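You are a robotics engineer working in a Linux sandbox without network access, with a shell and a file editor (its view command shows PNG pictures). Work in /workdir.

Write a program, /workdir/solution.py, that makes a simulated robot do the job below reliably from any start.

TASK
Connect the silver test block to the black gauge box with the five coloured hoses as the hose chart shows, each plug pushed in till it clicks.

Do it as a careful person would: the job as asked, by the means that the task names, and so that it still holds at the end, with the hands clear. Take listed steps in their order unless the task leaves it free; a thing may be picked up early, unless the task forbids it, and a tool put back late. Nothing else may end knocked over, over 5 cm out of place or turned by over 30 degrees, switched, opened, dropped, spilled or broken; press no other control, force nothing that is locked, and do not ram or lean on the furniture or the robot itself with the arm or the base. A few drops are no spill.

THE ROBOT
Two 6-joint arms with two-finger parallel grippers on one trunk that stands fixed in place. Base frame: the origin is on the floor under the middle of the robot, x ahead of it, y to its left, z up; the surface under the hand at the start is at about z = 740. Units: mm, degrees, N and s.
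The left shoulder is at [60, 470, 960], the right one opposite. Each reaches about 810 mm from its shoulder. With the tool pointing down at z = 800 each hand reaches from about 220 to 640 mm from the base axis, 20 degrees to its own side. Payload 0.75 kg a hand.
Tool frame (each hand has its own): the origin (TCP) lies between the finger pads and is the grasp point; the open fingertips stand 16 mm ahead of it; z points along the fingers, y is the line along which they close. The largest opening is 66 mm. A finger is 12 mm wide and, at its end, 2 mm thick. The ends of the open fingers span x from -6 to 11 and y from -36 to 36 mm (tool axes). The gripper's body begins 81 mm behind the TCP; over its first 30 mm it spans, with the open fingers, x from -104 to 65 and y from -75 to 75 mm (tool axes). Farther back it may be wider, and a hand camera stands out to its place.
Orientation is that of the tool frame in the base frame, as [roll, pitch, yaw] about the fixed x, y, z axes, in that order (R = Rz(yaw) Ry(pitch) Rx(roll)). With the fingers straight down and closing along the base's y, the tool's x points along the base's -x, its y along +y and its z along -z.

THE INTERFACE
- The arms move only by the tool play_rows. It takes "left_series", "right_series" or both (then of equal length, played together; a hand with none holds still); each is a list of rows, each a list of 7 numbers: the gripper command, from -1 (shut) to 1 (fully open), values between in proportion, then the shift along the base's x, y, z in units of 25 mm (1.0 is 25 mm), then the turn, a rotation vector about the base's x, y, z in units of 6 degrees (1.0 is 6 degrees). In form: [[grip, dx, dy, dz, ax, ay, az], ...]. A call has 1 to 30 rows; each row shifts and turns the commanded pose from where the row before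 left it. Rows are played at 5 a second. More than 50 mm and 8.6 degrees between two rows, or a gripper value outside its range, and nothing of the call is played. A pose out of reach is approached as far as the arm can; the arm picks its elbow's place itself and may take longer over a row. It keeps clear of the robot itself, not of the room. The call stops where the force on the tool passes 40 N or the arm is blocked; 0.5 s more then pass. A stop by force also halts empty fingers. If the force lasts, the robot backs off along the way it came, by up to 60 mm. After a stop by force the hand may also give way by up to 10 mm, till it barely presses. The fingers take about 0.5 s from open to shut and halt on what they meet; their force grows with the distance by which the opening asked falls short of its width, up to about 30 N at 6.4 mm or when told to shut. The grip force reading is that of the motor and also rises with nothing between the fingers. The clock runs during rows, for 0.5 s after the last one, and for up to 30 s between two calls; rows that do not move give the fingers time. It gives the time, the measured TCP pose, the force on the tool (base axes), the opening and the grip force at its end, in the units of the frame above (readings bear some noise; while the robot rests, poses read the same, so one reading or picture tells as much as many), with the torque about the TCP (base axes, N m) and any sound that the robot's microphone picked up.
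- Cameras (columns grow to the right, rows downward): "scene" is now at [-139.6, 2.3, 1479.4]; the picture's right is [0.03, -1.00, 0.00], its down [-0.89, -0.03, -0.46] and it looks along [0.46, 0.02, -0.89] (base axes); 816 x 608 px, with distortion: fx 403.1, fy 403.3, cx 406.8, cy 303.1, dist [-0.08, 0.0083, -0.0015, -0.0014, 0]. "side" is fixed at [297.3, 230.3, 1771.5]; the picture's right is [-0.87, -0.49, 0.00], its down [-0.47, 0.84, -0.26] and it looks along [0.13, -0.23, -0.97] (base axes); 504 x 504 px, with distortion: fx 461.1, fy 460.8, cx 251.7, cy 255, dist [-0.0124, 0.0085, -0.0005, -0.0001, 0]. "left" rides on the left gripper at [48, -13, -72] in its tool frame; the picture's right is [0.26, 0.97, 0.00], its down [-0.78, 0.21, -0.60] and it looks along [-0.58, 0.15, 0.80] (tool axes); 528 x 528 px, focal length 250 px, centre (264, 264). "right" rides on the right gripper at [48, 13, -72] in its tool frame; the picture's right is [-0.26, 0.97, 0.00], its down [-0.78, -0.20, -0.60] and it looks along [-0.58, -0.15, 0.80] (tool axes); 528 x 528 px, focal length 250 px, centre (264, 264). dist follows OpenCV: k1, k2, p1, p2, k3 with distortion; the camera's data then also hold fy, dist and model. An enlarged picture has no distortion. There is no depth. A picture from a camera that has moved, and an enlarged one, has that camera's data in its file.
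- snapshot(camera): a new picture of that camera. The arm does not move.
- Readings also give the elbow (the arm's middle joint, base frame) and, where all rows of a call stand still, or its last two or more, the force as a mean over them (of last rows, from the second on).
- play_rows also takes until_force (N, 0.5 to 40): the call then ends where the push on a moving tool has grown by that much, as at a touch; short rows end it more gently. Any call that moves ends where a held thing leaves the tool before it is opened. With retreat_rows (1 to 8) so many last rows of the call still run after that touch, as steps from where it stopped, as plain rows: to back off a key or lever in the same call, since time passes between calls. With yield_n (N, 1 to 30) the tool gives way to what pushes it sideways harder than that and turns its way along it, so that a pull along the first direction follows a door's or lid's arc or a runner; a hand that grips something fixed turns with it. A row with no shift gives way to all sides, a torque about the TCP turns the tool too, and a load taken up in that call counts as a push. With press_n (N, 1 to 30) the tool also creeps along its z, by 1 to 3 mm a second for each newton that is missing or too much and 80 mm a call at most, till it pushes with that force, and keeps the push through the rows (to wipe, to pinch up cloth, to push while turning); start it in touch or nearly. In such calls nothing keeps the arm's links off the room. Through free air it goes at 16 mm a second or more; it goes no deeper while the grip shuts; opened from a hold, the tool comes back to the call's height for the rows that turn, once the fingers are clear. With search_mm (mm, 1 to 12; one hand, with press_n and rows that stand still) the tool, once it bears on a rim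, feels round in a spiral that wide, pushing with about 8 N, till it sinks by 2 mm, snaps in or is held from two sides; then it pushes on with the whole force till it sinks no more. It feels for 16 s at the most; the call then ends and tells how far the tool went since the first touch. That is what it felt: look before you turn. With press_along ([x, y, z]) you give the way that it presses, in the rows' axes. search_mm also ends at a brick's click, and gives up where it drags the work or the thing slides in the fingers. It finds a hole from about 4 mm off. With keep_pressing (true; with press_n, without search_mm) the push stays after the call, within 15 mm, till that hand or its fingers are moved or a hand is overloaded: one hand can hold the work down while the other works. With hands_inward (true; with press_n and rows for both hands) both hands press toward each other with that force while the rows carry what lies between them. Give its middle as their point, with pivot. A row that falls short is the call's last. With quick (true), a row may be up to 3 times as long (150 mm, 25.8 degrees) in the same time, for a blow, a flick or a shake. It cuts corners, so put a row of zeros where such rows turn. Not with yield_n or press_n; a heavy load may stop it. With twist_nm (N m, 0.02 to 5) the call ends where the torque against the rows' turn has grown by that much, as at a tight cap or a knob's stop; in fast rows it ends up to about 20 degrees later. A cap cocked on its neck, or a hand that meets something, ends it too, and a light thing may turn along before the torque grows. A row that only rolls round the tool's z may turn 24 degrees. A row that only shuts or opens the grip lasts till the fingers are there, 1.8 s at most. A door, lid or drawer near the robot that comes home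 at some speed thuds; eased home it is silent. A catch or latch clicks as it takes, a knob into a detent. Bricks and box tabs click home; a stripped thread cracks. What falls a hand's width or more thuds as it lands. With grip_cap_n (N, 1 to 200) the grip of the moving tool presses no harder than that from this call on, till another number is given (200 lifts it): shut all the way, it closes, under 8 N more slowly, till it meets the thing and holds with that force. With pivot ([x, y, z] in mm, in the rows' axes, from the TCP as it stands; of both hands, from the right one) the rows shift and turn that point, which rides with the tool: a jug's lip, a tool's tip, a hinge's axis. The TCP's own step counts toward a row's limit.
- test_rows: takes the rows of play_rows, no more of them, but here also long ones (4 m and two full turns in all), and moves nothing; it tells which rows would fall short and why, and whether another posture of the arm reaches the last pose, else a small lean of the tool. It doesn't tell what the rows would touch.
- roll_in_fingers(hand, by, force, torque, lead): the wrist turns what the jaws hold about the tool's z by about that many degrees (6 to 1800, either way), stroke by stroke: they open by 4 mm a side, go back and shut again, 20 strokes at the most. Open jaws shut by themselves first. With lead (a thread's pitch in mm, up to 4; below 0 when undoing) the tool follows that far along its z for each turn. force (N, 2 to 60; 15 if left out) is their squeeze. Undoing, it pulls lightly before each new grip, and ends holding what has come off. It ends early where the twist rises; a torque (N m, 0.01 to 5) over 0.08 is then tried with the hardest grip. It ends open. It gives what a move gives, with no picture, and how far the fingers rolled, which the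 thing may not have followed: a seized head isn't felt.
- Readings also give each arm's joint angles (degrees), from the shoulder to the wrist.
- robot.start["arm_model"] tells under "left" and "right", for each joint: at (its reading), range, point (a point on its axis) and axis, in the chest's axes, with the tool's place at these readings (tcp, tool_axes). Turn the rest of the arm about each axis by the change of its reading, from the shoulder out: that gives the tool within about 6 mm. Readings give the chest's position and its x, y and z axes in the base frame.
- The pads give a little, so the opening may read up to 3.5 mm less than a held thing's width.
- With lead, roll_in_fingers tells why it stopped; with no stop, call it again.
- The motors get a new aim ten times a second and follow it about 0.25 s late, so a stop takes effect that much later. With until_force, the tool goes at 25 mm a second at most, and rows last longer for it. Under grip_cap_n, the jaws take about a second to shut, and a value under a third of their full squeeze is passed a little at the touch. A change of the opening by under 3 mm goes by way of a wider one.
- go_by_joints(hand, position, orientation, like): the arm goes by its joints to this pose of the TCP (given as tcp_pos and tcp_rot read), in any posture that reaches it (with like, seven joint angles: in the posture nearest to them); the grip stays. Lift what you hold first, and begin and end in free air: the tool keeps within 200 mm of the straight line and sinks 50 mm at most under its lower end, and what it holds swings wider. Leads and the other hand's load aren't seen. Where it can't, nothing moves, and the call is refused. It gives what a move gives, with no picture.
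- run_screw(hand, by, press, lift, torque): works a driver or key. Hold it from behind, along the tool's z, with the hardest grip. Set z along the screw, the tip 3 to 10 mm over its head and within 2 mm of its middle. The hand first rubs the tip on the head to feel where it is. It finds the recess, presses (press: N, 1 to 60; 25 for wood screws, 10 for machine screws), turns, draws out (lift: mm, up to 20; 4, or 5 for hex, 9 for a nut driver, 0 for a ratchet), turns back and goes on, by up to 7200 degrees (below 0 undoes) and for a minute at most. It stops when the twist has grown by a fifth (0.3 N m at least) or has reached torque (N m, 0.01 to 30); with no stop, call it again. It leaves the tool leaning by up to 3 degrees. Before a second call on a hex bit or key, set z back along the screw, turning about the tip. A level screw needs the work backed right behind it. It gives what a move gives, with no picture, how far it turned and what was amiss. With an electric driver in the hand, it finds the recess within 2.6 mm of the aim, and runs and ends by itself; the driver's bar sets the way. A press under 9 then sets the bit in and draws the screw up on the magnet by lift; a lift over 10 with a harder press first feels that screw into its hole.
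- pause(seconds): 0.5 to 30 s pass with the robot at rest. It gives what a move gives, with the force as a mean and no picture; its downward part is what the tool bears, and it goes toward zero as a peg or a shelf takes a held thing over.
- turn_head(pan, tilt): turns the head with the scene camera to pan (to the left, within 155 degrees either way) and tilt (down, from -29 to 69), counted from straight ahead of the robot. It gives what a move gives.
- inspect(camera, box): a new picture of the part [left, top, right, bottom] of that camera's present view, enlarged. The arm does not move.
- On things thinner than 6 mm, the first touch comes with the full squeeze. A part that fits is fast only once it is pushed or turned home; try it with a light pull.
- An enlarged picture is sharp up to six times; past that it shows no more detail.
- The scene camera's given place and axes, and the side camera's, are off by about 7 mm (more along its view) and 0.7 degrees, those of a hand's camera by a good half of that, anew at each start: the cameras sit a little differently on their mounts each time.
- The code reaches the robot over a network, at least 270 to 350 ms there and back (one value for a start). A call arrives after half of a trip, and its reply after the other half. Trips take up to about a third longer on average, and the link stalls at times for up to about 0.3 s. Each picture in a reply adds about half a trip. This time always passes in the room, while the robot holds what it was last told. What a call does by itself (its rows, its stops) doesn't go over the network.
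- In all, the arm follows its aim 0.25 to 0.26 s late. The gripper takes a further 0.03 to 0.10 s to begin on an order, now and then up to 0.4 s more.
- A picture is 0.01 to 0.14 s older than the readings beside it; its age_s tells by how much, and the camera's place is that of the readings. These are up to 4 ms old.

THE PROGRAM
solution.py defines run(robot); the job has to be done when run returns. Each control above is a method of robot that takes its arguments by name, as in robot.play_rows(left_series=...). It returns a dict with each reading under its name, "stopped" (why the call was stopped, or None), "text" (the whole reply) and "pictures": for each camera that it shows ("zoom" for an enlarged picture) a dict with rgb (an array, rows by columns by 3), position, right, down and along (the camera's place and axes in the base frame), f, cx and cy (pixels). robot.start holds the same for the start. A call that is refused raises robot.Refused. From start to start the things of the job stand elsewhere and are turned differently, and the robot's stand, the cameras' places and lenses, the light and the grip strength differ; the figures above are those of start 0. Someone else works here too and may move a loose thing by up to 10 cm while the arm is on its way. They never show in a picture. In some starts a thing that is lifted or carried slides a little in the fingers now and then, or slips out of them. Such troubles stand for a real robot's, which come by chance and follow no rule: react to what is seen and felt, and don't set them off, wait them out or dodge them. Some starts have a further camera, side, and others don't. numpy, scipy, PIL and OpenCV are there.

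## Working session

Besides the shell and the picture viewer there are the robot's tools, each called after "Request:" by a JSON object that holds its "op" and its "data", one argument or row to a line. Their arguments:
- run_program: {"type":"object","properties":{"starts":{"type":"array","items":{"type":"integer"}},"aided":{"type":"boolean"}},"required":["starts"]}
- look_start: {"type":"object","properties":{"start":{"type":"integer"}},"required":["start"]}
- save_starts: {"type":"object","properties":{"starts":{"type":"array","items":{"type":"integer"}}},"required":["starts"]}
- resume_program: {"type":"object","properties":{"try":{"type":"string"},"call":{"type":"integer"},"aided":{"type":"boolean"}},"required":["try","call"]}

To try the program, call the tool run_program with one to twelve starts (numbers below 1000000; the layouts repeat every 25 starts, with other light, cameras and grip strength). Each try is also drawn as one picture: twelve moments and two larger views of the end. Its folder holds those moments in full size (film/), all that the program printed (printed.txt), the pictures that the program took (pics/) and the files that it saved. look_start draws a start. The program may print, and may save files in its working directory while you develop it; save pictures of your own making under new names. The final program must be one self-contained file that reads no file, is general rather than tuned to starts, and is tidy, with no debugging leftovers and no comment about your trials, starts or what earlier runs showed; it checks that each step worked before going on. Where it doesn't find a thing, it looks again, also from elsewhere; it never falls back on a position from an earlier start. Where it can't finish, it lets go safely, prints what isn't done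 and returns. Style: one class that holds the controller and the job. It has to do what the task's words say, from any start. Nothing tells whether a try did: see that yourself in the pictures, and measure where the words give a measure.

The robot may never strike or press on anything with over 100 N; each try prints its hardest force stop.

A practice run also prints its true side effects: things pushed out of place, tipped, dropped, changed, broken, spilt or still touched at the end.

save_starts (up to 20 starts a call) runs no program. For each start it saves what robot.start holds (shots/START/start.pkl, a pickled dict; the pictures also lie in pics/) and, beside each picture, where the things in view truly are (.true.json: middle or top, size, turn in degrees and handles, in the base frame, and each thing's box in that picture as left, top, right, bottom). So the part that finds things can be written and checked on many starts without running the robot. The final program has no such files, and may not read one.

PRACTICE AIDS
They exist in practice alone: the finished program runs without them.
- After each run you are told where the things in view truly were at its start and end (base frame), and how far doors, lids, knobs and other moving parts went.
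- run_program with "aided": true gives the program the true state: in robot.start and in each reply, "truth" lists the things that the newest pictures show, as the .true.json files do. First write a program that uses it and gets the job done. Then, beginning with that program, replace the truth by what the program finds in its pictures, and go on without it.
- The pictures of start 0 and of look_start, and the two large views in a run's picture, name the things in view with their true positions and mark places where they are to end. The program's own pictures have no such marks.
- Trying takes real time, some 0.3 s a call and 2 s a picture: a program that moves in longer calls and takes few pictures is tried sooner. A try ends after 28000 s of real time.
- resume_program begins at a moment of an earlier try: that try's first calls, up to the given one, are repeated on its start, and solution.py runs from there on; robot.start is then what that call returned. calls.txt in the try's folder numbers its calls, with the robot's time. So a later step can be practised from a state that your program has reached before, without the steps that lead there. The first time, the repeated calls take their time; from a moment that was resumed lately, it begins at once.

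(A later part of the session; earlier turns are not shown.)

```bash
cd /workdir; cp -r src tmp/src_v13a; cat src/a_head.py; sed -n 1,420p src/d_job.py
```

```text
"""Connects the test block to the gauge box with the five hoses of the hose chart.

Each hose is taken by both plugs: the left hand serves the block, the right hand the gauge
box. The scene camera finds boxes and hoses; the hand cameras measure plug and socket.
Lengths are in mm, forces in N, and angles in degrees except for those of the joints.
"""
from collections import Counter
from itertools import permutations
from types import SimpleNamespace

import cv2
import numpy as np
from scipy import ndimage, sparse
from scipy.sparse.csgraph import dijkstra
from scipy.spatial.distance import cdist
from scipy.spatial.transform import Rotation

HANDS = ("left", "right")
SIDE = {"left": 1, "right": -1}
OTHER = {"left": "right", "right": "left"}
BOX_NAME = {"left": "test block", "right": "gauge box"}
COLOURS = ("blue", "green", "red", "yellow", "white")
# The hose chart: each colour's socket on the block and on the gauge box, counted from the left from 0.
# The block's are INLET, SOAP, HEAD, BYPASS and OUTLET, and the box's are numbered 1 to 5.
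CHART = {"blue": (0, 0), "green": (1, 2), "red": (2, 1), "yellow": (3, 4), "white": (4, 3)}

BENCH = 740.0
LYING_Z = BENCH + 8.5                       # axis of a plug that lies on the bench
HOSE_Z = BENCH + 3.3
SOCKET_Z = BENCH + 36.0
CARRY_Z = BENCH + 85.0
SOCKET_PITCH = {"left": 50.0, "right": 55.0}
BOX_SIZE = {"left": (80.0, 276.0), "right": (90.0, 290.0)}
DIAL = np.array([57.0, 0.0, 37.0])          # top of a gauge's dial, from its socket
HEXAGON, PIN_TIP = 12.77, 24.4              # from the middle of the plug's hexagon to its ends
SEAT = 7.4                                  # depth of the pin at the catch
HOSE_LENGTH = 500.0
PAD_X, FINGER_TIP = 2.5, 16.0               # middle and end of the fingers, tool axes
FULL_OPENING, GRASP_OPENING, NARROW_OPENING, WEDGE_OPENING = 66.0, 28.0, 22.0, 19.0
GRASP_BACK = 1.5                            # pads behind the middle of the hexagon
PITCH = 22.0                                # lean of the tool that keeps the fingers off the box
HOSE_PITCH = 10.0
GRASP_DEPTH = 5.0                           # fingertips below the axis of a held plug
CROWDED_RISE = 2.0                          # less depth beside another hose, so as not to lift that too
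IN_HAND = np.array([PAD_X - GRASP_BACK, 0, FINGER_TIP - GRASP_DEPTH])
ROUNDS, UNTWISTINGS = 30, 6

PLAY = np.radians([0.15, 1.15, 0.43, 0.17, 0.26, 0.17])     # half the friction band of each joint
STIFFNESS = np.array([100.0, 95.0, 190.0, 40.0, 90.0, 60.0])  # N m per radian
WRIST, ARM = 200.0, 606.0                   # from the TCP to the wrist, and on to the shoulder
LONGEST_SPAN = 580.0                        # of the wrist from the shoulder, with the elbow still bent

MAP_CORNER = np.array([160.0, -540.0])      # top view of the bench, one cell a mm
MAP_SIZE = (590, 1080)
UP = np.array([0.0, 0.0, 1.0])
DEV = True  #dbg


# ---------------------------------------------------------------- the job

class HoseJob:
    """Moves the arms, looks, and connects one hose after the other."""

    def __init__(self, robot):
        self.robot = robot
        start = robot.start
        chest = np.array(start["chest position"])
        self.arms = {hand: make_arm(start["arm_model"][hand], chest) for hand in HANDS}
        self.pose, self.joints, self.clicks = {}, {}, 0
        self.read(start)
        self.aim = dict(self.joints)            # where the motors are pulling each joint
        self.opening = dict.fromkeys(HANDS, FULL_OPENING)
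        self.mat, self.camera = {}, {}
        for hand in HANDS:
            pos, axes = self.pose[hand]
            camera = self.camera[hand] = make_view(start["pictures"][hand], 0)
            camera.pos, camera.axes = axes.T @ (camera.pos - pos), axes.T @ camera.axes
            camera.listed_pos = camera.pos
        self.skew = {hand: np.eye(3) for hand in HANDS}         # true tool axes within the read ones
        self.offset = {hand: np.zeros(3) for hand in HANDS}     # a hand's places less the survey's
        self.boxes, self.held, self.latched = {}, {}, set()
        self.setbacks = Counter()
        self.misses, self.fumbles = Counter(), Counter()        # failed grasps of each plug, and of its hose

    # ------------------------------------------------------------ moving

    def read(self, reply):
        self.reply = reply
        self.listen(reply)
        for hand, arm in self.arms.items():
            self.pose[hand] = (np.array(reply[f"{hand}_tcp_pos"]),
                               Rotation.from_euler("xyz", reply[f"{hand}_tcp_rot"], degrees=True).as_matrix())
            self.joints[hand] = inverse(arm, *self.pose[hand], np.radians(reply[f"{hand}_joint angles"])[arm.used])

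    def listen(self, reply):
        self.clicks += any(word in str(reply.get("heard")) for word in ("snap", "click"))

    def row(self, hand, before, after):
        return [float(v) for v in (2 * self.opening[hand] / FULL_OPENING - 1, *(after[0] - before[0]) / 25,
                                   *np.degrees(turn_between(before[1], after[1])) / 6)]

    def play(self, paths, rest=1):
        """Leads each hand's aim through its poses; False if the arms were stopped or fell short."""
        paths = {hand: path + path[-1:] * rest for hand, path in paths.items()}
        rows = {hand: [self.row(hand, *pair) for pair in zip(path, path[1:])] for hand, path in paths.items()}
        for first in range(0, max(map(len, rows.values())), 30):
            self.read(self.robot.play_rows(**{f"{hand}_series": rows[hand][first:first + 30] for hand in rows}))
            if self.reply["stopped"]:
                note("STOPPED", self.reply["stopped"])  #dbg
                self.aim.update({hand: self.joints[hand] for hand in paths})
            if "out of reach" in self.reply["text"]: note("SHORT", [k + str(v) for k, v in self.reply.items() if "out of reach" in k])  #dbg
            if self.reply["stopped"] or "out of reach" in self.reply["text"]:
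                return False
        return True

    def aimed(self, hand, aim=None):
        return forward(self.arms[hand], self.aim[hand] if aim is None else aim)[:2]

    def settle_aim(self, hand, aim, ways):
        """After a free move, a joint that has turned trails its aim by its friction band."""
        joints = self.joints[hand]
        self.aim[hand] = joints + np.where(ways != 0, PLAY * ways, np.clip(aim - joints, -PLAY, PLAY))

    def line(self, hand, joints, goal, count):
        """Joint angles along a straight move that starts and ends gently."""
        arm = self.arms[hand]
        pos, axes, _ = forward(arm, joints)
        short = turn_between(axes, goal[1])
        for swing in (short, short - 2 * np.pi * unit(short)):
            path = [joints]
            for part in np.linspace(0, 1, count + 1)[1:]:
                part = (part + part * part * (3 - 2 * part)) / 2
                place = pos + part * (goal[0] - pos)
                path.append(inverse(arm, place, leaned(arm, place, turn(part * swing) @ axes), path[-1]))
            if abs(path[-1][5]) < arm.range[5, 1] + np.radians(15):
                break
        return list(np.clip(path[1:], *(arm.range + np.radians([1.5, -1.5])).T))

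    def move(self, *stages, step=30.0):
        """Moves the hands through free air; each stage gives a pose for every hand that moves."""
        tracks = {hand: [self.joints[hand]] for hand in stages[0]}
        for stage in stages:
            count = 1
            for hand, (pos, axes) in stage.items():
                now = self.aimed(hand, tracks[hand][-1])
                swing = np.degrees(np.linalg.norm(turn_between(now[1], axes)))
                count = max(count, np.linalg.norm(pos - now[0]) / step, swing / (5.5 if swing < 110 else 3.0))
            for hand, goal in stage.items():
                tracks[hand] += self.line(hand, tracks[hand][-1], goal, int(np.ceil(count)))
        aims, ways = {}, {}
        for hand, track in tracks.items():
            lead = np.clip(self.aim[hand] - track[0], -PLAY, PLAY)
            aims[hand], ways[hand] = [self.aim[hand]], np.zeros(6)
            for i, (before, after) in enumerate(zip(track, track[1:])):
                turning = abs(after - before) * len(track) > np.radians(0.15)
                ways[hand] = np.where(turning, np.sign(after - before), ways[hand])
                wanted = np.where(ways[hand] != 0, PLAY * ways[hand], lead)
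                if i == 0:
                    lead = wanted
                    aims[hand].append(before + lead)
                lead = lead + np.clip(wanted - lead, -0.5 * PLAY, 0.5 * PLAY) if i < len(track) - 2 else wanted
                aims[hand].append(after + lead)
        arrived = self.play(self.thinned({hand: [self.aimed(hand, aim) for aim in aims[hand]] for hand in aims}))
        if self.reply["stopped"]:
            return False
        for hand in aims:
            self.settle_aim(hand, aims[hand][-1], ways[hand])
            note("  move", hand, stages[-1][hand][0], "err", self.pose[hand][0] - stages[-1][hand][0], np.degrees(turn_between(stages[-1][hand][1], self.pose[hand][1])))  #dbg
        return arrived or (len(stages) > 1 and self.move(*stages[1:], step=step))

    @staticmethod
    def thinned(paths):
        """The same paths, with more poses where a step is too long for one row."""
        result = {hand: path[:1] for hand, path in paths.items()}
        for i in range(1, len(next(iter(paths.values())))):
            steps = {hand: (path[i][0] - path[i - 1][0], turn_between(path[i - 1][1], path[i][1]))
                     for hand, path in paths.items()}
            count = int(max(max(np.linalg.norm(shift) / 48, np.degrees(np.linalg.norm(swing)) / 8.3)
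                            for shift, swing in steps.values())) + 1
            for hand, (shift, swing) in steps.items():
                pos, axes = paths[hand][i - 1]
                result[hand] += [(pos + shift * k / count, turn(swing * k / count) @ axes) for k in range(1, count + 1)]
        return result

    def joint_step(self, hand, shift):
        """The joints' part in a short shift; rather than raise the shoulder, the tool tilts."""
        jacobian = forward(self.arms[hand], self.joints[hand])[2] * np.c_[[1, 1, 1, 40, 40, 40]]
        change = np.linalg.lstsq(jacobian, np.r_[shift, 0, 0, 0], rcond=1e-3)[0]
        if change[1] < 0:
            change = np.linalg.lstsq(jacobian * [1, 0, 1, 1, 1, 1], np.r_[shift, 0, 0, 0], rcond=1e-3)[0]
        return change

    def step_aim(self, hand, change):
        """The aims that turn the joints by change against their friction, and the ways they turn."""
        joints = self.joints[hand]
        ways = np.sign(change) * (abs(change) > np.radians(0.03))
        return np.where(ways != 0, joints + change + PLAY * ways, self.aim[hand]), ways

    def glide(self, hand, goal):
        """A short, exact shift through free air."""
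        shift = goal - self.pose[hand][0]
        aim, ways = self.step_aim(hand, self.joint_step(hand, shift))
        if self.pull_joints({hand: aim}, int(np.linalg.norm(shift) / 3) + 1):
            self.settle_aim(hand, aim, ways)
        note("  glide", hand, shift @ self.boxes[hand].axes, "err", (self.pose[hand][0] - goal) @ self.boxes[hand].axes, ways.astype(int))  #dbg

    def pull_joints(self, aims, rows=1):
        """Sets the motors' aims outright, as is needed to push with a known force."""
        paths = {hand: [self.aimed(hand, step) for step in np.linspace(self.aim[hand], aim, rows + 1)]
                 for hand, aim in aims.items()}
        arrived = self.play(self.thinned(paths))
        if arrived:
            self.aim.update(aims)
        return arrived

    def relax(self, hands):
        self.pull_joints({hand: self.joints[hand] for hand in hands})

    def touch(self, hand, way, most):
        """Moves the fingertips by short steps till they meet something; False if they do not."""
        for _ in range(int(most / 2.5)):
            start = self.pose[hand][0]
            self.glide(hand, start + 2.5 * way)
            if (self.pose[hand][0] - start) @ way < 1.2:
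                return True
        return False

    def load(self, hand, force):
        """How far each motor's aim has to lead its joint for the tool to push with this force."""
        return forward(self.arms[hand], self.joints[hand])[2][:3].T @ force / 1000 / STIFFNESS

    def swing(self, hand, arc, angle):
        """Leads the hand to this angle on an arc, or till its wrist is nearly straight; False if far short."""
        arm, tangent = self.arms[hand], np.cross(arc.axis, arc.radius)
        mm, ahead, lift = np.degrees(1 / np.linalg.norm(tangent)), None, -3.0
        for _ in range(20):
            now = self.pose[hand][0] - arc.pivot
            done = np.degrees(np.arctan2(now @ tangent, now @ arc.radius))
            arc.force += 0 if ahead is None else 0.3 * (ahead - done) / mm
            note("swing", hand, done, arc.force, lift, now - turn(arc.axis * np.radians(done)) @ arc.radius, self.reply[hand + "_ft_force"], self.reply[hand + "_finger_gap"])  #dbg
            straight = done > 0.65 * angle > 0 and self.joints[hand][4] < np.radians(18)
            if straight or (angle - done if angle else done) < 3 * mm or abs(arc.force) > 22:
                break
            ahead = done + np.clip(angle - done, -6 * mm, 8 * mm)
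            # The tool tips no farther than the thing has, or it would lever the loaded finger off it.
            rot, tipping = (turn(arc.axis * np.radians(part)) for part in (ahead, min(done, ahead)))
            goal = arc.pivot + rot @ arc.radius
            joints = inverse(arm, goal, leaned(arm, goal, tipping @ arc.upright), self.joints[hand])
            if angle:
                # A light push down keeps the fingers on; a heavy one would only make the tipping harder.
                lift = np.clip(lift + 0.6 * (self.reply[f"{hand}_ft_force"][2] - 3), -3, 9)
            lead = self.load(hand, arc.force * rot @ unit(tangent) + lift * UP)
            lead += PLAY * np.sign(joints - self.joints[hand])
            if not self.pull_joints({hand: joints + lead}, 2) and self.reply["stopped"]:
                break
        return done > 0.65 * angle and self.reply[f"{hand}_finger_gap"] > 3

    def grip(self, hands, opening):
        self.opening.update(dict.fromkeys(hands, opening))
        self.play({hand: [self.pose[hand]] for hand in hands}, rest=4)

    def in_reach(self, hand, pos, axes):
        """Whether the hand can go there, also with its aim leading it by some mm."""
        reply = self.robot.test_rows(**{f"{hand}_series": [self.row(hand, self.pose[hand], (pos - [3, 0, 8], axes))]})
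        return "every row is in reach" in reply["text"]

    def park(self, hands=HANDS):
        """Takes the hands up and out of the scene camera's view."""
        aside = {hand: (np.array([300, 470 * SIDE[hand], 980]), tool_axes(45 * SIDE[hand])) for hand in hands}
        for height in (150, 200, 250):
            raised = {hand: (np.maximum(pos, [-np.inf, -np.inf, BENCH + height]), axes)
                      for hand, (pos, axes) in self.pose.items() if hand in hands}
            if self.move(raised, aside, step=38):
                break

    # ------------------------------------------------------------ looking

    def picture(self, camera, box=None):
        reply = self.robot.inspect(camera=camera, box=box) if box else self.robot.snapshot(camera=camera)
        self.listen(reply)
        return reply["pictures"]["zoom" if box else camera]

    def look(self, hand, points=None):
        """A view of the hand's camera in tool axes, enlarged to these points."""
        camera = self.camera[hand]
        view = make_view(self.picture(hand, None if points is None else frame_round(camera, points, True)),
                         self.mat[hand])
        axes = view.axes @ camera.axes.T
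        self.pose[hand] = (view.pos - axes @ camera.listed_pos, axes)
        self.joints[hand] = inverse(self.arms[hand], *self.pose[hand], self.joints[hand])
        view.pos, view.axes = camera.pos, camera.axes
        return view

    def hide_fingers(self, view, hand):
        for side in (1, -1):
            hide(view, finger_points(self.reply[f"{hand}_finger_gap"], side))
        return view

    def calibrate(self):
        """Finds where each hand camera truly sits, from the dark fingers in the brightest of several pictures."""
        for x, y, yaw in ((350, 250, -45), (300, 400, 30), (280, 160, 0)):
            self.move({hand: (np.array([x, y * SIDE[hand], 900]), tool_axes(yaw * SIDE[hand], 25)) for hand in HANDS},
                      step=38)
            qualities = []
            for hand in HANDS:
                picture, camera = self.picture(hand), self.camera[hand]
                self.mat.setdefault(hand, mat_colour(picture))
                camera.rgb, camera.pos = np.maximum(camera.rgb, picture["rgb"]), camera.listed_pos
                found = fit_fingers(camera)
                note("mount", hand, found.pos, found.quality, self.mat[hand]); shot(camera, found)  #dbg
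                camera.pos = camera.listed_pos - found.pos
                qualities.append(found.quality)
            if min(qualities) > 0.7:
                break

    def survey(self):
        """Finds the boxes and maps the bench with the scene camera; False if a box is not found."""
        for pan, tilt in ((0, 52), (8, 47), (-8, 57)):
            if "scene" not in self.camera:
                self.read(self.robot.turn_head(pan=pan, tilt=tilt))
                self.camera["scene"] = make_view(self.picture("scene"), 0)
            pictures = [self.picture("scene", frame_round(self.camera["scene"],
                                                          lattice([190, 700], ys, [BENCH, BENCH + 70])))
                        for ys in ([480, -20], [20, -500])]
            self.mat.setdefault("scene", mat_colour(pictures[1]))
            views = [make_view(picture, self.mat["scene"]) for picture in pictures]
            boxes = {hand: find_box(views, hand) for hand in HANDS}
            if all(boxes.values()):
                self.boxes, self.views, self.bench = boxes, views, map_bench(views, boxes)
                tones = top_view(views, SOCKET_Z)
                self.latched = {end for end in self.latched if self.in_socket(tones, *end)}
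                return True
            del self.camera["scene"]
        return False

    def look_behind_stand(self):
        """Maps the bench anew, with the hand cameras for the near part that the robot's stand hides."""
        self.opening = dict.fromkeys(HANDS, FULL_OPENING)
        self.move({hand: (np.array([295, 200 * SIDE[hand], BENCH + 190]), tool_axes(0, -5)) for hand in HANDS})
        views = list(self.views)
        for hand in HANDS:
            view = self.hide_fingers(self.look(hand), hand)
            pos, axes = self.pose[hand][0] - self.offset[hand], self.true_axes(hand)
            view.pos, view.axes = pos + axes @ view.pos, axes @ view.axes
            hide(view, lattice([310, 900], [-800, 800], [LYING_Z]))
            hide(view, lattice([150, 400], [0, -300 * SIDE[hand]], [LYING_Z]))
            views.append(view)
        self.bench = map_bench(views, self.boxes)
        peeked(views)  #dbg
        self.park()

    def sight_sockets(self):
        """Relates each hand's readings to the survey, by the row of sockets that it serves."""
        hands = list(HANDS)
        for back, height in ((40, 95), (10, 110), (70, 100)):
            if hands:
                self.move({hand: (box.pos + box.axes @ [-back, 0, height], tool_axes(yaw_of(box.axes[:, 0]), PITCH))
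                           for hand, box in self.boxes.items() if hand in hands})
            for hand in list(hands):
                view, box = self.hide_fingers(self.look(hand), hand), self.boxes[hand]
                pos, axes = self.pose[hand]
                row = find_row(view, SOCKET_PITCH[hand], (box.pos - pos) @ axes, axes.T @ box.axes)
                if row:
                    self.skew[hand] = turn_onto(row[1], box.axes[:, 1] @ axes)
                    self.offset[hand] = pos + self.true_axes(hand) @ row[0] - box.pos
                    note("offset", hand, self.offset[hand])  #dbg
                    hands.remove(hand)

    def socket(self, hand, colour):
        """The socket that the chart gives to this hose, as surveyed."""
        box = self.boxes[hand]
        return box.pos + box.axes[:, 1] * SOCKET_PITCH[hand] * (2 - CHART[colour][HANDS.index(hand)])

    def in_socket(self, tones, colour, hand):
        body = lattice(range(-22, -5, 3), range(-6, 7, 2), [0]) @ self.boxes[hand].axes.T + self.socket(hand, colour)
        seen = likeness(tones[cell_of(body)], colour).mean()
        if seen < 0.6: note("GONE", colour, hand, seen)  #dbg
        return seen > 0.42

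    def open_ends(self, colour):
        return [hand for hand in HANDS if (colour, hand) not in self.latched]

    def under_box(self, colour, course):
        """If the course ends under the gauge box: how far behind its face the hose passes each end of it."""
        box, half, depths = self.boxes["right"], BOX_SIZE["right"][1] / 2, {}
        for hand in HANDS:
            beside = lattice(range(-60, 90), SIDE[hand] * (half + np.arange(5, 31, 5)), [0])
            seen = self.bench.maps[colour][cell_of(box.pos + beside @ box.axes.T)] > 0.5
            if seen.sum() > 8:
                depths[hand] = np.median(beside[seen, 0])
        tips = (course[[0, -1]] - box.pos[:2]) @ box.axes[:2, :2]
        at_box = np.any((tips[:, 0] > -25) & (abs(tips[:, 1]) < half + 25))
        return depths if at_box and max(depths.values(), default=-60) > -12 else {}

    def course_of(self, colour):
        return trace_hose(thin_parts(self.bench.maps[colour]), self.bench.hidden)

    def within(self, loop, place):
        return cv2.pointPolygonTest(np.float32(self.course_of(loop)), place[:2], False) > 0

    def lying_on(self, colour, places, least):
        """The other colours that cover this hose at some of these places, each with those places."""
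        maps, cells = self.bench.maps, cell_of(places)
        covered = {other: places[(maps[other][cells] > 0.5) & (maps[colour][cells] < 0.4)] for other in COLOURS}
        return {other: part for other, part in covered.items() if len(part) >= least}

    def find_hose(self, colour):
        """Its course from left to right, its loose plugs by hand, and what lies on each part; or None."""
        ends, course = self.open_ends(colour), self.course_of(colour)
        if len(course) < 35:
            return None
        tips = course[[0, -1]]
        leftness = tips[:, 1] if len(ends) == 2 else SIDE[ends[0]] * distance(tips, self.socket(OTHER[ends[0]], colour))
        course = course if leftness[0] > leftness[1] else course[::-1]
        best = {}
        for plug in self.bench.plugs[colour]:
            away = distance(course[[0, -1]], plug.pos)
            hand, rank = HANDS[away.argmin()], plug.score - 0.25 * (away.min() > 45)
            if hand in ends and rank > best.get(hand, (0.9,))[0]:
                best[hand] = rank, plug
        plugs = {hand: plug for hand, (_, plug) in best.items()}
        for plug in plugs.values():
            around = lattice(range(-10, 9, 2), range(-14, 15, 2)) @ heading(plug.yaw)[:2, :2].T + plug.pos[:2]
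            plug.near = self.lying_on(colour, around, 6)
        hose = SimpleNamespace(course=course, plugs=plugs, under=self.lying_on(colour, course[20:-20], 2), pinned={})
        # Lifting this hose also lifts the loose ones that lie on a connected one that lies on it.
        hose.loops = [other for other in hose.under if not self.open_ends(other)]
        lifted = set(hose.under).union(*(self.lying_on(loop, self.course_of(loop)[40:-40], 1) for loop in hose.loops))
        hose.load = {other for other in lifted if other != colour and self.open_ends(other)}
        inland = self.bench.inland[cell_of(course)]
        hose.hanging = [hand for hand, tip in zip(HANDS, (inland[:5], inland[-5:]))
                        if hand in ends and hand not in plugs and tip.min() < 6]
        hose.slipping = bool(hose.hanging) or np.sum(inland[20:-20] < 2) > 10
        if len(ends) == 2 and length_of(course) < HOSE_LENGTH - 40 and "left" in plugs:
            hose.pinned = self.under_box(colour, course)
        note("hose", colour, round(length_of(course)), list(hose.under), hose.pinned or "", "LOAD%s" % hose.load if hose.load - set(hose.under) else "", "BRINK%s" % hose.hanging if hose.slipping else "", [(h, p.pos[:2], p.yaw, round(p.score, 2), list(p.near)) for h, p in plugs.items()])  #dbg
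        return hose

    def find_hoses(self):
        """The hoses that are not connected yet; for those that are not all in view, it looks again from above."""
        hoses = {colour: self.find_hose(colour) for colour in COLOURS if self.open_ends(colour)}
        unclear = [colour for colour, hose in hoses.items()
                   if not hose or hose.slipping or len(hose.plugs) < len(self.open_ends(colour))]
        if unclear:
            self.look_behind_stand()
            hoses.update({colour: self.find_hose(colour) or hoses[colour] for colour in unclear})
        return {colour: hose for colour, hose in hoses.items() if hose}

    # ------------------------------------------------------------ picking up

    def posture(self, hand, colour):
        """Pitch and roll of the tool at a socket: as upright as reach allows, with the wrist well bent."""
        inward = self.boxes[hand].axes[:, 0]
        plug = self.socket(hand, colour) + self.offset[hand] - 15 * inward

        def cost(lean):
            fingers = tool_axes(yaw_of(inward), *lean)[:, 2]
            reach = plug - (WRIST + 10) * fingers - self.arms[hand].points[1]
            span = np.linalg.norm(reach)
            forearm = turn(unit(np.cross(UP, reach)) * np.arccos(min(span / ARM, 1))) @ unit(reach)
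            bend = np.degrees(np.arccos(forearm @ fingers))
            return (((lean[0] - PITCH) / 6) ** 2 + (lean[1] / 18) ** 2 + (max(0, span - 530) / 12) ** 2
                    + (max(0, 30 - bend) / 3) ** 2)

        return min(lattice(np.arange(PITCH, 33, 2), range(-42, 43, 2)), key=cost)

    def collides(self, points, latched):
        """Whether any of these surveyed places is in a box, in one of these plugs or in some other thing."""
        height = points[:, 2] - BENCH
        margin = 2 + 0.1 * height
        for hand, box in self.boxes.items():
            depth, width, _ = ((points - box.pos) @ box.axes).T
            if np.any((depth > -margin) & (depth < BOX_SIZE[hand][0] + margin)
                      & (abs(width) < BOX_SIZE[hand][1] / 2 + margin) & (height < 70)):
                return True
        return np.any(self.bench.things[cell_of(points)] & (height < 35)) or any(
            np.all(abs((points - self.socket(hand, colour)) @ self.boxes[hand].axes) < [42, 11, 12], 1).any()
            for colour, hand in latched)
```

```bash
cd /workdir; sed -n 420,800p src/d_job.py
```

```text
            for colour, hand in latched)

    def grasps(self, hand, place, direction, pitch, latched):
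        """Shift, axes and opening of the clear grasps of a surveyed plug or hose, the most upright first."""
        pitch = pitch + np.clip(np.degrees(np.arcsin(direction[2])), -45, 10)
        for twist, lean in lattice([0, -10, 10], [0, 8, 14, 20, 26, 32, -8, -14, -19, -24, -30]):
            axes = tool_axes(yaw_of(direction) + twist, pitch, lean * np.sign(direction[1]))
            if wrist_span(self.arms[hand], place + self.offset[hand] - axes @ IN_HAND, axes) > LONGEST_SPAN - 5:
                continue
            for opening in (GRASP_OPENING, NARROW_OPENING)[int(abs(lean) > 15):]:
                points = place + (hand_points(opening) - IN_HAND) @ axes.T
                lift = UP * max(0, BENCH - points[:, 2].min())
                if not self.collides(points + lift, latched):
                    yield lift - axes @ IN_HAND, axes, opening
                    break

    def grasp_pose(self, hand, place, seen, direction, pitch):
        """The first clear grasp in reach of what the survey has at place and the hand has seen; or None."""
        for shift, axes, opening in self.grasps(hand, place, direction, pitch, self.latched):
            if self.in_reach(hand, seen + shift, axes):
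                note("  grasp", hand, axes[:, 2], opening)  #dbg
                return SimpleNamespace(pos=seen + shift, axes=axes, opening=opening)
        return None

    def grip_pitch(self, hand, colour, plug):
        """The pitch to grip a surveyed plug at: that for its socket, or less for want of reach or room; or None."""
        way = heading(plug.yaw)[:, 0]
        return next((pitch for pitch in (self.posture(hand, colour)[0], 18, 2, -14)
                     if self.grasp_pose(hand, plug.pos, plug.pos + self.offset[hand], way, pitch)), None)

    def hover(self, places):
        """Takes hands, with their fingers apart, above surveyed places given with a yaw and a pitch."""
        self.opening.update(dict.fromkeys(places, GRASP_OPENING))
        above = {hand: (np.maximum(pos + self.offset[hand] - 15 * heading(yaw)[:, 0], [260, -np.inf, LYING_Z + 75]),
                        tool_axes(yaw, pitch)) for hand, (pos, yaw, pitch) in places.items()}
        return self.move({hand: (pos + 60 * UP, axes) for hand, (pos, axes) in above.items()}, above)

    def look_down(self, hand, place, reach):
        """A view of the bench round a place, and the corner and colours of its top view."""
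        pos, axes = self.pose[hand]
        view = self.look(hand, (place + lattice([-reach, reach], [-reach, reach], [0]) - pos) @ axes)
        pos, axes = self.pose[hand]
        corner = np.round(place[:2]) - 120
        return view, corner, top_view([self.hide_fingers(view, hand)], place[2], corner, (240, 240), axes, pos)

    def spot_plug(self, hand, colour, plug):
        """Measures a surveyed plug from the hand above it; False if it is not seen or the fingers find no way in."""
        guess, way = plug.pos + self.offset[hand], heading(plug.yaw)[:, 0]
        view, corner, tones = self.look_down(hand, guess, 55)
        blobs = [blob for blob in find_plugs(likeness(tones, colour), corner) if distance(blob.pos, guess) < 55]
        note("spot", hand, [(p.pos[:2] - guess[:2], p.yaw, round(p.score, 2), round(p.hose, 2)) for p in blobs])  #dbg
        for blob in blobs[:2]:
            ways = list(heading([blob.yaw, blob.yaw + 180])[..., 0])
            ways = sorted(ways + [way] * int(abs(ways[0] @ way) < 0.98), key=lambda other: -other @ way)
            plug.seen = self.measure_plug(hand, colour, view, np.r_[blob.pos[:2], guess[2]], ways, 28)
            if plug.seen.quality > 0.45:
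                return self.find_entry(hand, colour, plug, tones, blob.pos[:2] - corner)
        return False

    def find_entry(self, hand, colour, plug, tones, cell):
        """Chooses how far ahead of the plug the fingers go down, to sweep other hoses back from it."""
        beside, aheads = lattice(range(-12, 9, 2), np.r_[-19:-7, 8:20]), np.arange(0, 49, 12)
        cells = (beside + aheads[:, None, None] * [1, 0]) @ heading(yaw_of(plug.seen.axes[:, 0]))[:2, :2].T + cell
        covers = {other: (read_map(thin_parts(likeness(tones, other), 12), cells) > 0.5) @ (20 - abs(beside[:, 1]))
                  for other in COLOURS if other != colour}
        # A connected hose that the fingers took along would drag the boxes.
        plug.tied = [other for other in covers if len(self.open_ends(other)) < 2 and covers[other][:2].max() > 40]
        tied = sum((covers[other] for other in plug.tied), 0 * aheads)
        crowding = sum(covers.values())
        plug.crowded = crowding[0] > 40 or bool(plug.tied)
        count = 5 if plug.tied else 3 if plug.crowded else 1
        count = next((i for i in range(1, count) if not self.plug_grasp(hand, plug, aheads[i])), count)
        best = np.argmin((crowding + aheads + 0.5 * np.r_[tied[1:], 0])[:count])
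        plug.entry = aheads[best]
        if plug.crowded: note("CROWDED", hand, plug.entry, crowding, plug.tied, tied, count)  #dbg
        return tied[best] < 150

    def measure_plug(self, hand, colour, view, guess, ways, depth=8):
        """Fits a lying plug that is near guess and points one of these ways, most likely the first."""
        (pos, axes), fits = self.pose[hand], []
        for turns, tilts in ((range(-10, 11, 5), (-6, 0, 6)), (range(-30, 31, 10), (-30, -18, 18, 28, 38, 48))):
            fits += [seek_plug(view, colour, (guess - pos) @ axes, axes.T @ pointing(way), 8, turns, tilts, depth)
                     for way in ways]
            found = max(fits, key=lambda found: found.quality + 0.03 * ways[0] @ axes @ found.axes[:, 0])
            if found.quality > 0.5:
                break
        if len(fits) > len(ways): note("STEEP", hand, (axes @ found.axes)[2, 0], found.quality)  #dbg
        note("lying", hand, pos + axes @ found.pos, pos + axes @ found.pos - guess, "yaw", yaw_of(axes @ found.axes[:, 0]), "rel", found.pos, self.pitch_in_hand(found), "q", found.quality); shot(view, found)  #dbg
        return SimpleNamespace(pos=pos + axes @ found.pos, axes=axes @ found.axes, quality=found.quality)

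    def plug_grasp(self, hand, plug, ahead=0.0):
        way = plug.seen.axes[:, 0]
        return self.grasp_pose(hand, plug.pos + ahead * way, plug.seen.pos + ahead * way, way, plug.pitch)

    def look_again(self, hand, colour, plug):
        """Measures a lying plug anew, and returns how far it is from where it was seen last."""
        last = plug.seen
        view = self.look_down(hand, last.pos, 26)[0]
        plug.seen = self.measure_plug(hand, colour, view, last.pos, [last.axes[:, 0]])
        return plug.seen.pos - last.pos

    def approach(self, colour, plugs):
        """Brings the fingers just above the plugs, and gets other hoses out of their way; returns who failed."""
        goals = {hand: self.plug_grasp(hand, plug, plug.entry) for hand, plug in plugs.items()}
        if not all(goals.values()):
            return [hand for hand in plugs if not goals[hand]]
        self.move({hand: (goal.pos - 22 * goal.axes[:, 2], goal.axes) for hand, goal in goals.items()}, step=12)
        for hand, goal in goals.items():
            correction = self.look_again(hand, colour, plugs[hand])
            if plugs[hand].seen.quality < 0.42:
                return [hand]
            if plugs[hand].crowded:
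                # The fingers go down close to the plug and then spread, or they would trap the other hose.
                self.opening[hand] = WEDGE_OPENING
                for height in (15, 7, 0):
                    self.glide(hand, goal.pos + correction - height * goal.axes[:, 2])
                self.grip([hand], goal.opening + 10)
        return []

    def close_in(self, colour, plugs):
        """Brings the open fingers round the plugs' hexagons; returns the hands that failed."""
        hands, off = list(plugs), {}
        lead = {hand: np.zeros(3) for hand in hands}        # against another hose that holds a finger back
        for allowance in (0, 3, 5):
            goals = {hand: self.plug_grasp(hand, plugs[hand]) for hand in hands}
            if not all(goals.values()):
                return [hand for hand in hands if not goals[hand]]
            for hand, goal in goals.items():
                goal.pos += CROWDED_RISE * plugs[hand].crowded * UP
                self.opening[hand] = goal.opening
            self.move({hand: (goal.pos + lead[hand], goal.axes) for hand, goal in goals.items()}, step=6)
            for hand, goal in goals.items():
                correction = self.look_again(hand, colour, plugs[hand])
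                pos, axes = self.pose[hand]
                blocked = pos[2] - goal.pos[2]
                if plugs[hand].seen.quality < 0.42 or blocked > 8:
                    return [hand]
                lead[hand] += plugs[hand].crowded * np.clip(goal.pos - pos, -8, 8) * [1, 1, 0]
                off[hand] = abs((goal.pos + correction + UP * np.clip(blocked, 0, allowance) - pos) @ axes)
            hands = [hand for hand in hands if np.any(off[hand] > [3, 3, 2.5])]
            if not hands:
                break
        return [hand for hand in hands if np.any(off[hand] > [8, 6, 5])]

    def check_hold(self, hand, colour, view):
        """Measures where the plug sits in the fingers, and tells whether it can be plugged in so."""
        gap, last = self.reply[f"{hand}_finger_gap"], self.held[hand]
        last.deep = last.firm = False
        if not 12 < gap < 17.5:
            note("EMPTY", hand, gap)  #dbg
            return False
        plug = fit_plug(view, colour, last.pos, last.axes)
        if plug.quality < max(0.6, last.quality - 0.05):
            sought = seek_plug(view, colour, IN_HAND + [0, 0, 2], tool_axes(0, PITCH).T, 9, [0], range(-44, 21, 4))
            plug = max(plug, sought, key=lambda found: found.quality)
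        note("held", hand, plug.pos, "pitch", self.pitch_in_hand(plug), "yaw", np.degrees(plug.axes[1, 0]), "q", plug.quality, "gap", gap); shot(view, plug)  #dbg
        if plug.quality > 0.45:
            plug.deep = plug.pos[2] < FINGER_TIP + 1.5
            plug.firm = plug.deep and 14 < self.pitch_in_hand(plug) < 42
            self.held[hand] = plug
        if not self.held[hand].firm: note("BADHOLD", hand)  #dbg
        return self.held[hand].firm

    def has_caught(self, hand, view, colours):
        """Whether a hose of one of these colours lies on the held plug or across its pin."""
        plug = self.held[hand]
        pixels = project(view, plug.pos + lattice(range(0, 31, 2), range(-8, 9, 2), [4]) @ plug.axes.T)[None]
        tones = sample(view.tones * self.hide_fingers(view, hand).clear[..., None], pixels)
        note("caught?", hand, [(c, np.mean(likeness(tones, c) > 0.5).round(2)) for c in colours]) if colours else None  #dbg
        return any(np.mean(likeness(tones, colour) > 0.5) > 0.08 for colour in colours)

    @staticmethod
    def pitch_in_hand(plug):
        return np.degrees(np.arcsin(plug.axes[2, 0]))

    def spot_plugs(self, colour, plugs):
        """Takes the hands above the plugs, turned like them; returns the hands that do not see theirs."""
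        askew = list(plugs)
        for _ in range(2):
            self.hover({hand: (plugs[hand].pos, plugs[hand].yaw, plugs[hand].pitch) for hand in askew})
            unseen = [hand for hand in askew if not self.spot_plug(hand, colour, plugs[hand])]
            if unseen:
                return unseen
            yaws = {hand: yaw_of(plugs[hand].seen.axes[:, 0]) for hand in askew}
            askew = [hand for hand in askew if np.cos(np.radians(yaws[hand] - plugs[hand].yaw)) < 0.8]
            if not askew:
                break
            for hand in askew:
                plugs[hand].yaw = yaws[hand]
        return askew

    def lift(self, colour, plugs, height, singly):
        """Grips and lifts the plugs; returns the hands whose hold is poor, and puts down theirs singly or all."""
        self.relax(plugs)
        self.grip(plugs, 0)
        low, high, leaning = {}, {}, {}
        for hand, plug in plugs.items():
            # A leaning hand first draws its plug to where it could be gripped upright.
            (pos, axes), way = self.pose[hand], plug.seen.axes[:, 0]
            side = np.cross(UP, way)
            leaning[hand] = axes[:, 2] @ side
            low[hand] = pos - 115 * leaning[hand] * side - 5 * way + 5 * UP, axes
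            high[hand] = low[hand][0] + (height - 5) * (UP - way / 4), axes
            self.held[hand] = SimpleNamespace(pos=IN_HAND, axes=tool_axes(0, plug.pitch).T, quality=1)
        self.move(low, high, step=12)
        failed = []
        for hand, plug in plugs.items():
            view = self.look(hand, IN_HAND + lattice([-26, 26], [-12, 12], [-8, 10]))
            self.check_hold(hand, colour, view)
            # A plug that is only tilted is taken along all the same, to be gripped anew in the open.
            if (not self.held[hand].deep or self.has_caught(hand, view, plug.tied)
                    or (abs(leaning[hand]) > 0.1 and self.held[hand].pos[2] > FINGER_TIP - 0.7)):
                failed.append(hand)
        given_up = failed if singly or not failed else list(plugs)
        self.let_go([hand for hand in given_up if self.reply[f"{hand}_finger_gap"] < 3])
        loaded = {hand: low[hand] for hand in given_up if hand in self.held}
        if loaded:
            self.move(loaded, step=15)
            self.let_go(list(loaded))
        return failed

    def pick(self, colour, plugs, height=45.0, singly=False):
        """Takes up these plugs, one with each hand, and unless singly either all or none; False if none."""
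        for hand, plug in plugs.items():
            plug.pitch = self.grip_pitch(hand, colour, plug) or PITCH
            if plug.pitch < 20: note("LOWPITCH", hand, plug.pitch)  #dbg
        failed = self.spot_plugs(colour, plugs) or self.approach(colour, plugs) or self.close_in(colour, plugs)
        if failed:
            self.let_go(list(plugs))
        else:
            failed = self.lift(colour, plugs, height, singly)
        if failed: note("MISSED", failed)  #dbg
        self.misses.update((colour, hand) for hand in failed)
        for hand in self.held:
            self.misses[colour, hand] = 0
        return bool(self.held)

    def let_go(self, hands, back=0.0):
        """Opens the fingers and draws them off, also back from the pin's side."""
        if not hands:
            return
        self.grip(hands, GRASP_OPENING)
        for hand in hands:
            self.held.pop(hand, None)
        self.move({hand: (self.pose[hand][0] + self.pose[hand][1] @ [back, 0, -55], self.pose[hand][1])
                   for hand in hands}, step=15)

    # ------------------------------------------------------------ making room

    def room_for_plug(self, hands, colour, spots, yaws):
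        """Scores spots by how far a plug would lie from other hoses and from danger, within reach of these hands."""
        bench = self.bench
        own, usable = ndimage.binary_dilation(bench.maps[colour] > 0.4, disc(4)), bench.safe & bench.roomy
        room = (np.minimum(ndimage.distance_transform_edt(usable & (bench.bare | own)), 40)
                + 4 * np.minimum(ndimage.distance_transform_edt(usable), 25))
        axes = tool_axes(yaws, PITCH)
        ways = unit(axes[..., 2] * [1, 1, 0])
        score = np.min([room[cell_of(spots + k * ways)] for k in (-20, 0, 20, 35)], 0)
        for hand in hands:
            score -= 0.5 * np.maximum(0, wrist_span(self.arms[hand], spots, axes) - (LONGEST_SPAN - 45))
        return score

    def clear_spot(self, hand, colour, stub=0.0, far_end=None, loops=(), across=False):
        """Place and yaw at which a hand lets go so that the plug, stub from its fingers, lies free on its side."""
        other, now = OTHER[hand], self.pose[hand][0] - self.offset[hand]
        taker = other if across else hand
        x, y, outward = lattice(range(280, 521, 10), range(-20, 360, 10), range(80, -101, -30)).T
        spots, yaws = np.c_[x, SIDE[taker] * y, np.full(len(x), LYING_Z)], SIDE[taker] * outward
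        places = spots - stub * heading(yaws)[..., 0]
        score = self.room_for_plug((hand, taker), colour, spots, yaws) + np.minimum(0.1 * outward, 0.4 * outward)
        score -= 0.05 * distance(spots, [340, 200 * SIDE[taker]]) + np.maximum(0, 270 - places[:, 0])
        if other in self.held or (colour, other) in self.latched:
            anchor = self.pose[other][0] if other in self.held else self.socket(other, colour)
            score -= 3 * np.maximum(0, distance(places, anchor) + stub - (HOSE_LENGTH - 60))
        elif far_end is not None:
            # The stiff hose sweeps the bench as it turns, and pushes its other plug on, which must stay on the bench.
            beyond = far_end + np.outer(range(200), unit(far_end - now[:2]))
            leeway = np.cumprod(ndimage.binary_erosion(self.bench.safe, disc(12))[cell_of(beyond)]).sum()
            score -= 2 * np.maximum(0, distance(now, far_end) - max(10, leeway - 20) - distance(places, far_end))
            turns = (yaws - yaw_of(-self.pose[hand][1][:, 0]) + 180) % 360 - 180
            score -= 0.6 * np.maximum(0, abs(turns) - 30) + 0.1 * abs(distance(places, now) - 70)
        for loop in loops:
            # Fingers that stand within a connected hose would pull it out of its socket beyond its reach.
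            if self.within(loop, now):
                span = sum(distance(places, self.socket(end, loop)) for end in HANDS)
                score -= 3 * np.maximum(0, span - HOSE_LENGTH)
        return places[score.argmax()], yaws[score.argmax()]

    def lay_down(self, hand, place, yaw):
        """Puts down the plug or hose that the hand holds, at a surveyed place."""
        if self.reply[f"{hand}_finger_gap"] > 1.5:
            pitch = np.clip(self.pitch_in_hand(self.held[hand]), -10, 30) if hand in self.held else HOSE_PITCH
            note("LAY", hand, place, yaw)  #dbg
            start, spot, axes = self.pose[hand][0], place + self.offset[hand] * [1, 1, 0], tool_axes(yaw, pitch)
            height = np.clip(0.5 * distance(spot, start), 45, 90)
            lifted = start + 0.3 * height * unit((spot - start) * [1, 1, 0]) + UP * max(0, spot[2] + height - start[2])
            if self.move({hand: (lifted, self.pose[hand][1])}, {hand: (spot + height * UP, axes)}, step=20):
                self.move({hand: (spot + 14 * UP, axes)}, step=15)
            else:
                self.move({hand: (np.r_[self.pose[hand][0][:2], CARRY_Z], self.pose[hand][1])}, step=15)
        self.let_go([hand])

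    def crossings(self, hoses, colour, other):
        """Where one hose crosses another, from left to right, without those that undo each other."""
        course, beside, maps, found = hoses[colour].course[12:-12], hoses[other].course, self.bench.maps, []
        sides = side_of(beside, course)
        apart = np.flatnonzero(abs(sides) > 2)
        for i, j in zip(apart, apart[1:]):
            if sides[i] * sides[j] < 0 and cdist(course[i:j + 1], beside[12:-12]).min() < 4:
                cells = cell_of(course[i:j + 1])
                on_top = maps[colour][cells].sum() > maps[other][cells].sum()
                if found and found[-1].on_top == on_top:
                    found.pop()
                else:
                    found.append(SimpleNamespace(pos=course[(i + j) // 2], on_top=on_top, side=np.sign(sides[j])))
        return found

    def twisted_ends(self, hoses):
        """For loose hoses that are wound round each other: the ends on top, each with the spot that unwinds it."""
        for colour, other in permutations([colour for colour in hoses if len(self.open_ends(colour)) == 2], 2):
            for hand, plug in hoses[colour].plugs.items():
                crossings = self.crossings(hoses, colour, other)[::SIDE[hand]]
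                if len(crossings) < 2 or not crossings[0].on_top or not self.graspable(hand, plug, self.latched):
                    continue
                pivot = crossings[1].pos
                stub, yaws = distance(plug.pos, pivot), yaw_of(plug.pos[:2] - pivot) + np.arange(-60, 61, 2)
                spots = np.r_[pivot, LYING_Z] + 0.97 * stub * heading(yaws)[..., 0]
                across = SIDE[hand] * crossings[0].side * side_of(hoses[other].course, spots[:, :2])
                score = (self.room_for_plug([hand], colour, spots, yaws) - 0.2 * distance(spots, plug.pos)
                         - 4 * np.maximum(0, 32 - across) - np.maximum(0, 250 - spots[:, 0]))
                best = score.argmax()
                note("twist", colour, other, hand, len(crossings), pivot, stub, spots[best], yaws[best], score[best])  #dbg
                if score[best] > 50:
                    yield SimpleNamespace(colour=colour, hand=hand, plug=plug, spot=spots[best], yaw=yaws[best],
                                          score=score[best] - 0.1 * stub)

    def untwist(self, hoses):
        """Takes half a turn out of two hoses, since one would drag the other along; False if none need it."""
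        end = max(self.twisted_ends(hoses), key=lambda end: end.score, default=None)
        if end and self.pick(end.colour, {end.hand: end.plug}, height=30):
            note("UNTWIST", end.colour, end.hand)  #dbg
            self.lay_down(end.hand, end.spot, end.yaw)
        return bool(end)

    def room_on_hose(self, maps, colour):
        """How far each cell of this hose is from the other colours; zero off the hose."""
        others = np.max([maps[other] for other in COLOURS if other != colour], 0) > 0.5
        others = cv2.morphologyEx(others.astype(np.uint8), cv2.MORPH_OPEN, disc(1)) > 0
        return np.minimum(ndimage.distance_transform_edt(~others), 22) * (thin_parts(maps[colour]) > 0.5)

    def spot_hose(self, hand, colour, guess, direction):
        """Place and direction of a free part of the hose near guess, from a hand above it; or None."""
        _, corner, tones = self.look_down(hand, guess, 45)
        room = self.room_on_hose({other: likeness(tones, other) for other in COLOURS}, colour)
        cells = np.argwhere(room > 0)
        if len(cells) < 50:
            return None
        best = cells[np.argmax(room[tuple(cells.T)] - 0.4 * distance(cells + corner, guess))]
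        near = cells[distance(cells, best) < 12]
        along = np.r_[np.linalg.svd(near - near.mean(0), full_matrices=False)[2][0], 0]
        note("take", hand, near.mean(0) + corner - guess[:2], yaw_of(along), room[tuple(best)])  #dbg
        return np.r_[near.mean(0) + corner, guess[2]], along * np.sign(along @ direction)

    def take_hose(self, hand, colour, place, direction):
        """Grips the hose near this surveyed place; False if the fingers did not get it alone."""
        self.hover({hand: (place, yaw_of(direction), HOSE_PITCH)})
        seen = place + self.offset[hand], direction
        for height in (30, 7):
            seen = self.spot_hose(hand, colour, *seen)
            goal = seen and self.grasp_pose(hand, place, *seen, HOSE_PITCH)
            if not goal:
                return False
            self.opening[hand] = NARROW_OPENING
            self.move({hand: (goal.pos + height * UP, goal.axes)}, step=12)
        for opening in (12, 0):
            self.touch(hand, -UP, 25)
            self.relax([hand])
            self.grip([hand], opening)
        note("took", self.reply[f"{hand}_finger_gap"], self.reply[f"{hand}_ft_force"], self.pose[hand][0] - goal.pos)  #dbg
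        return 2 < self.reply[f"{hand}_finger_gap"] < 9
```

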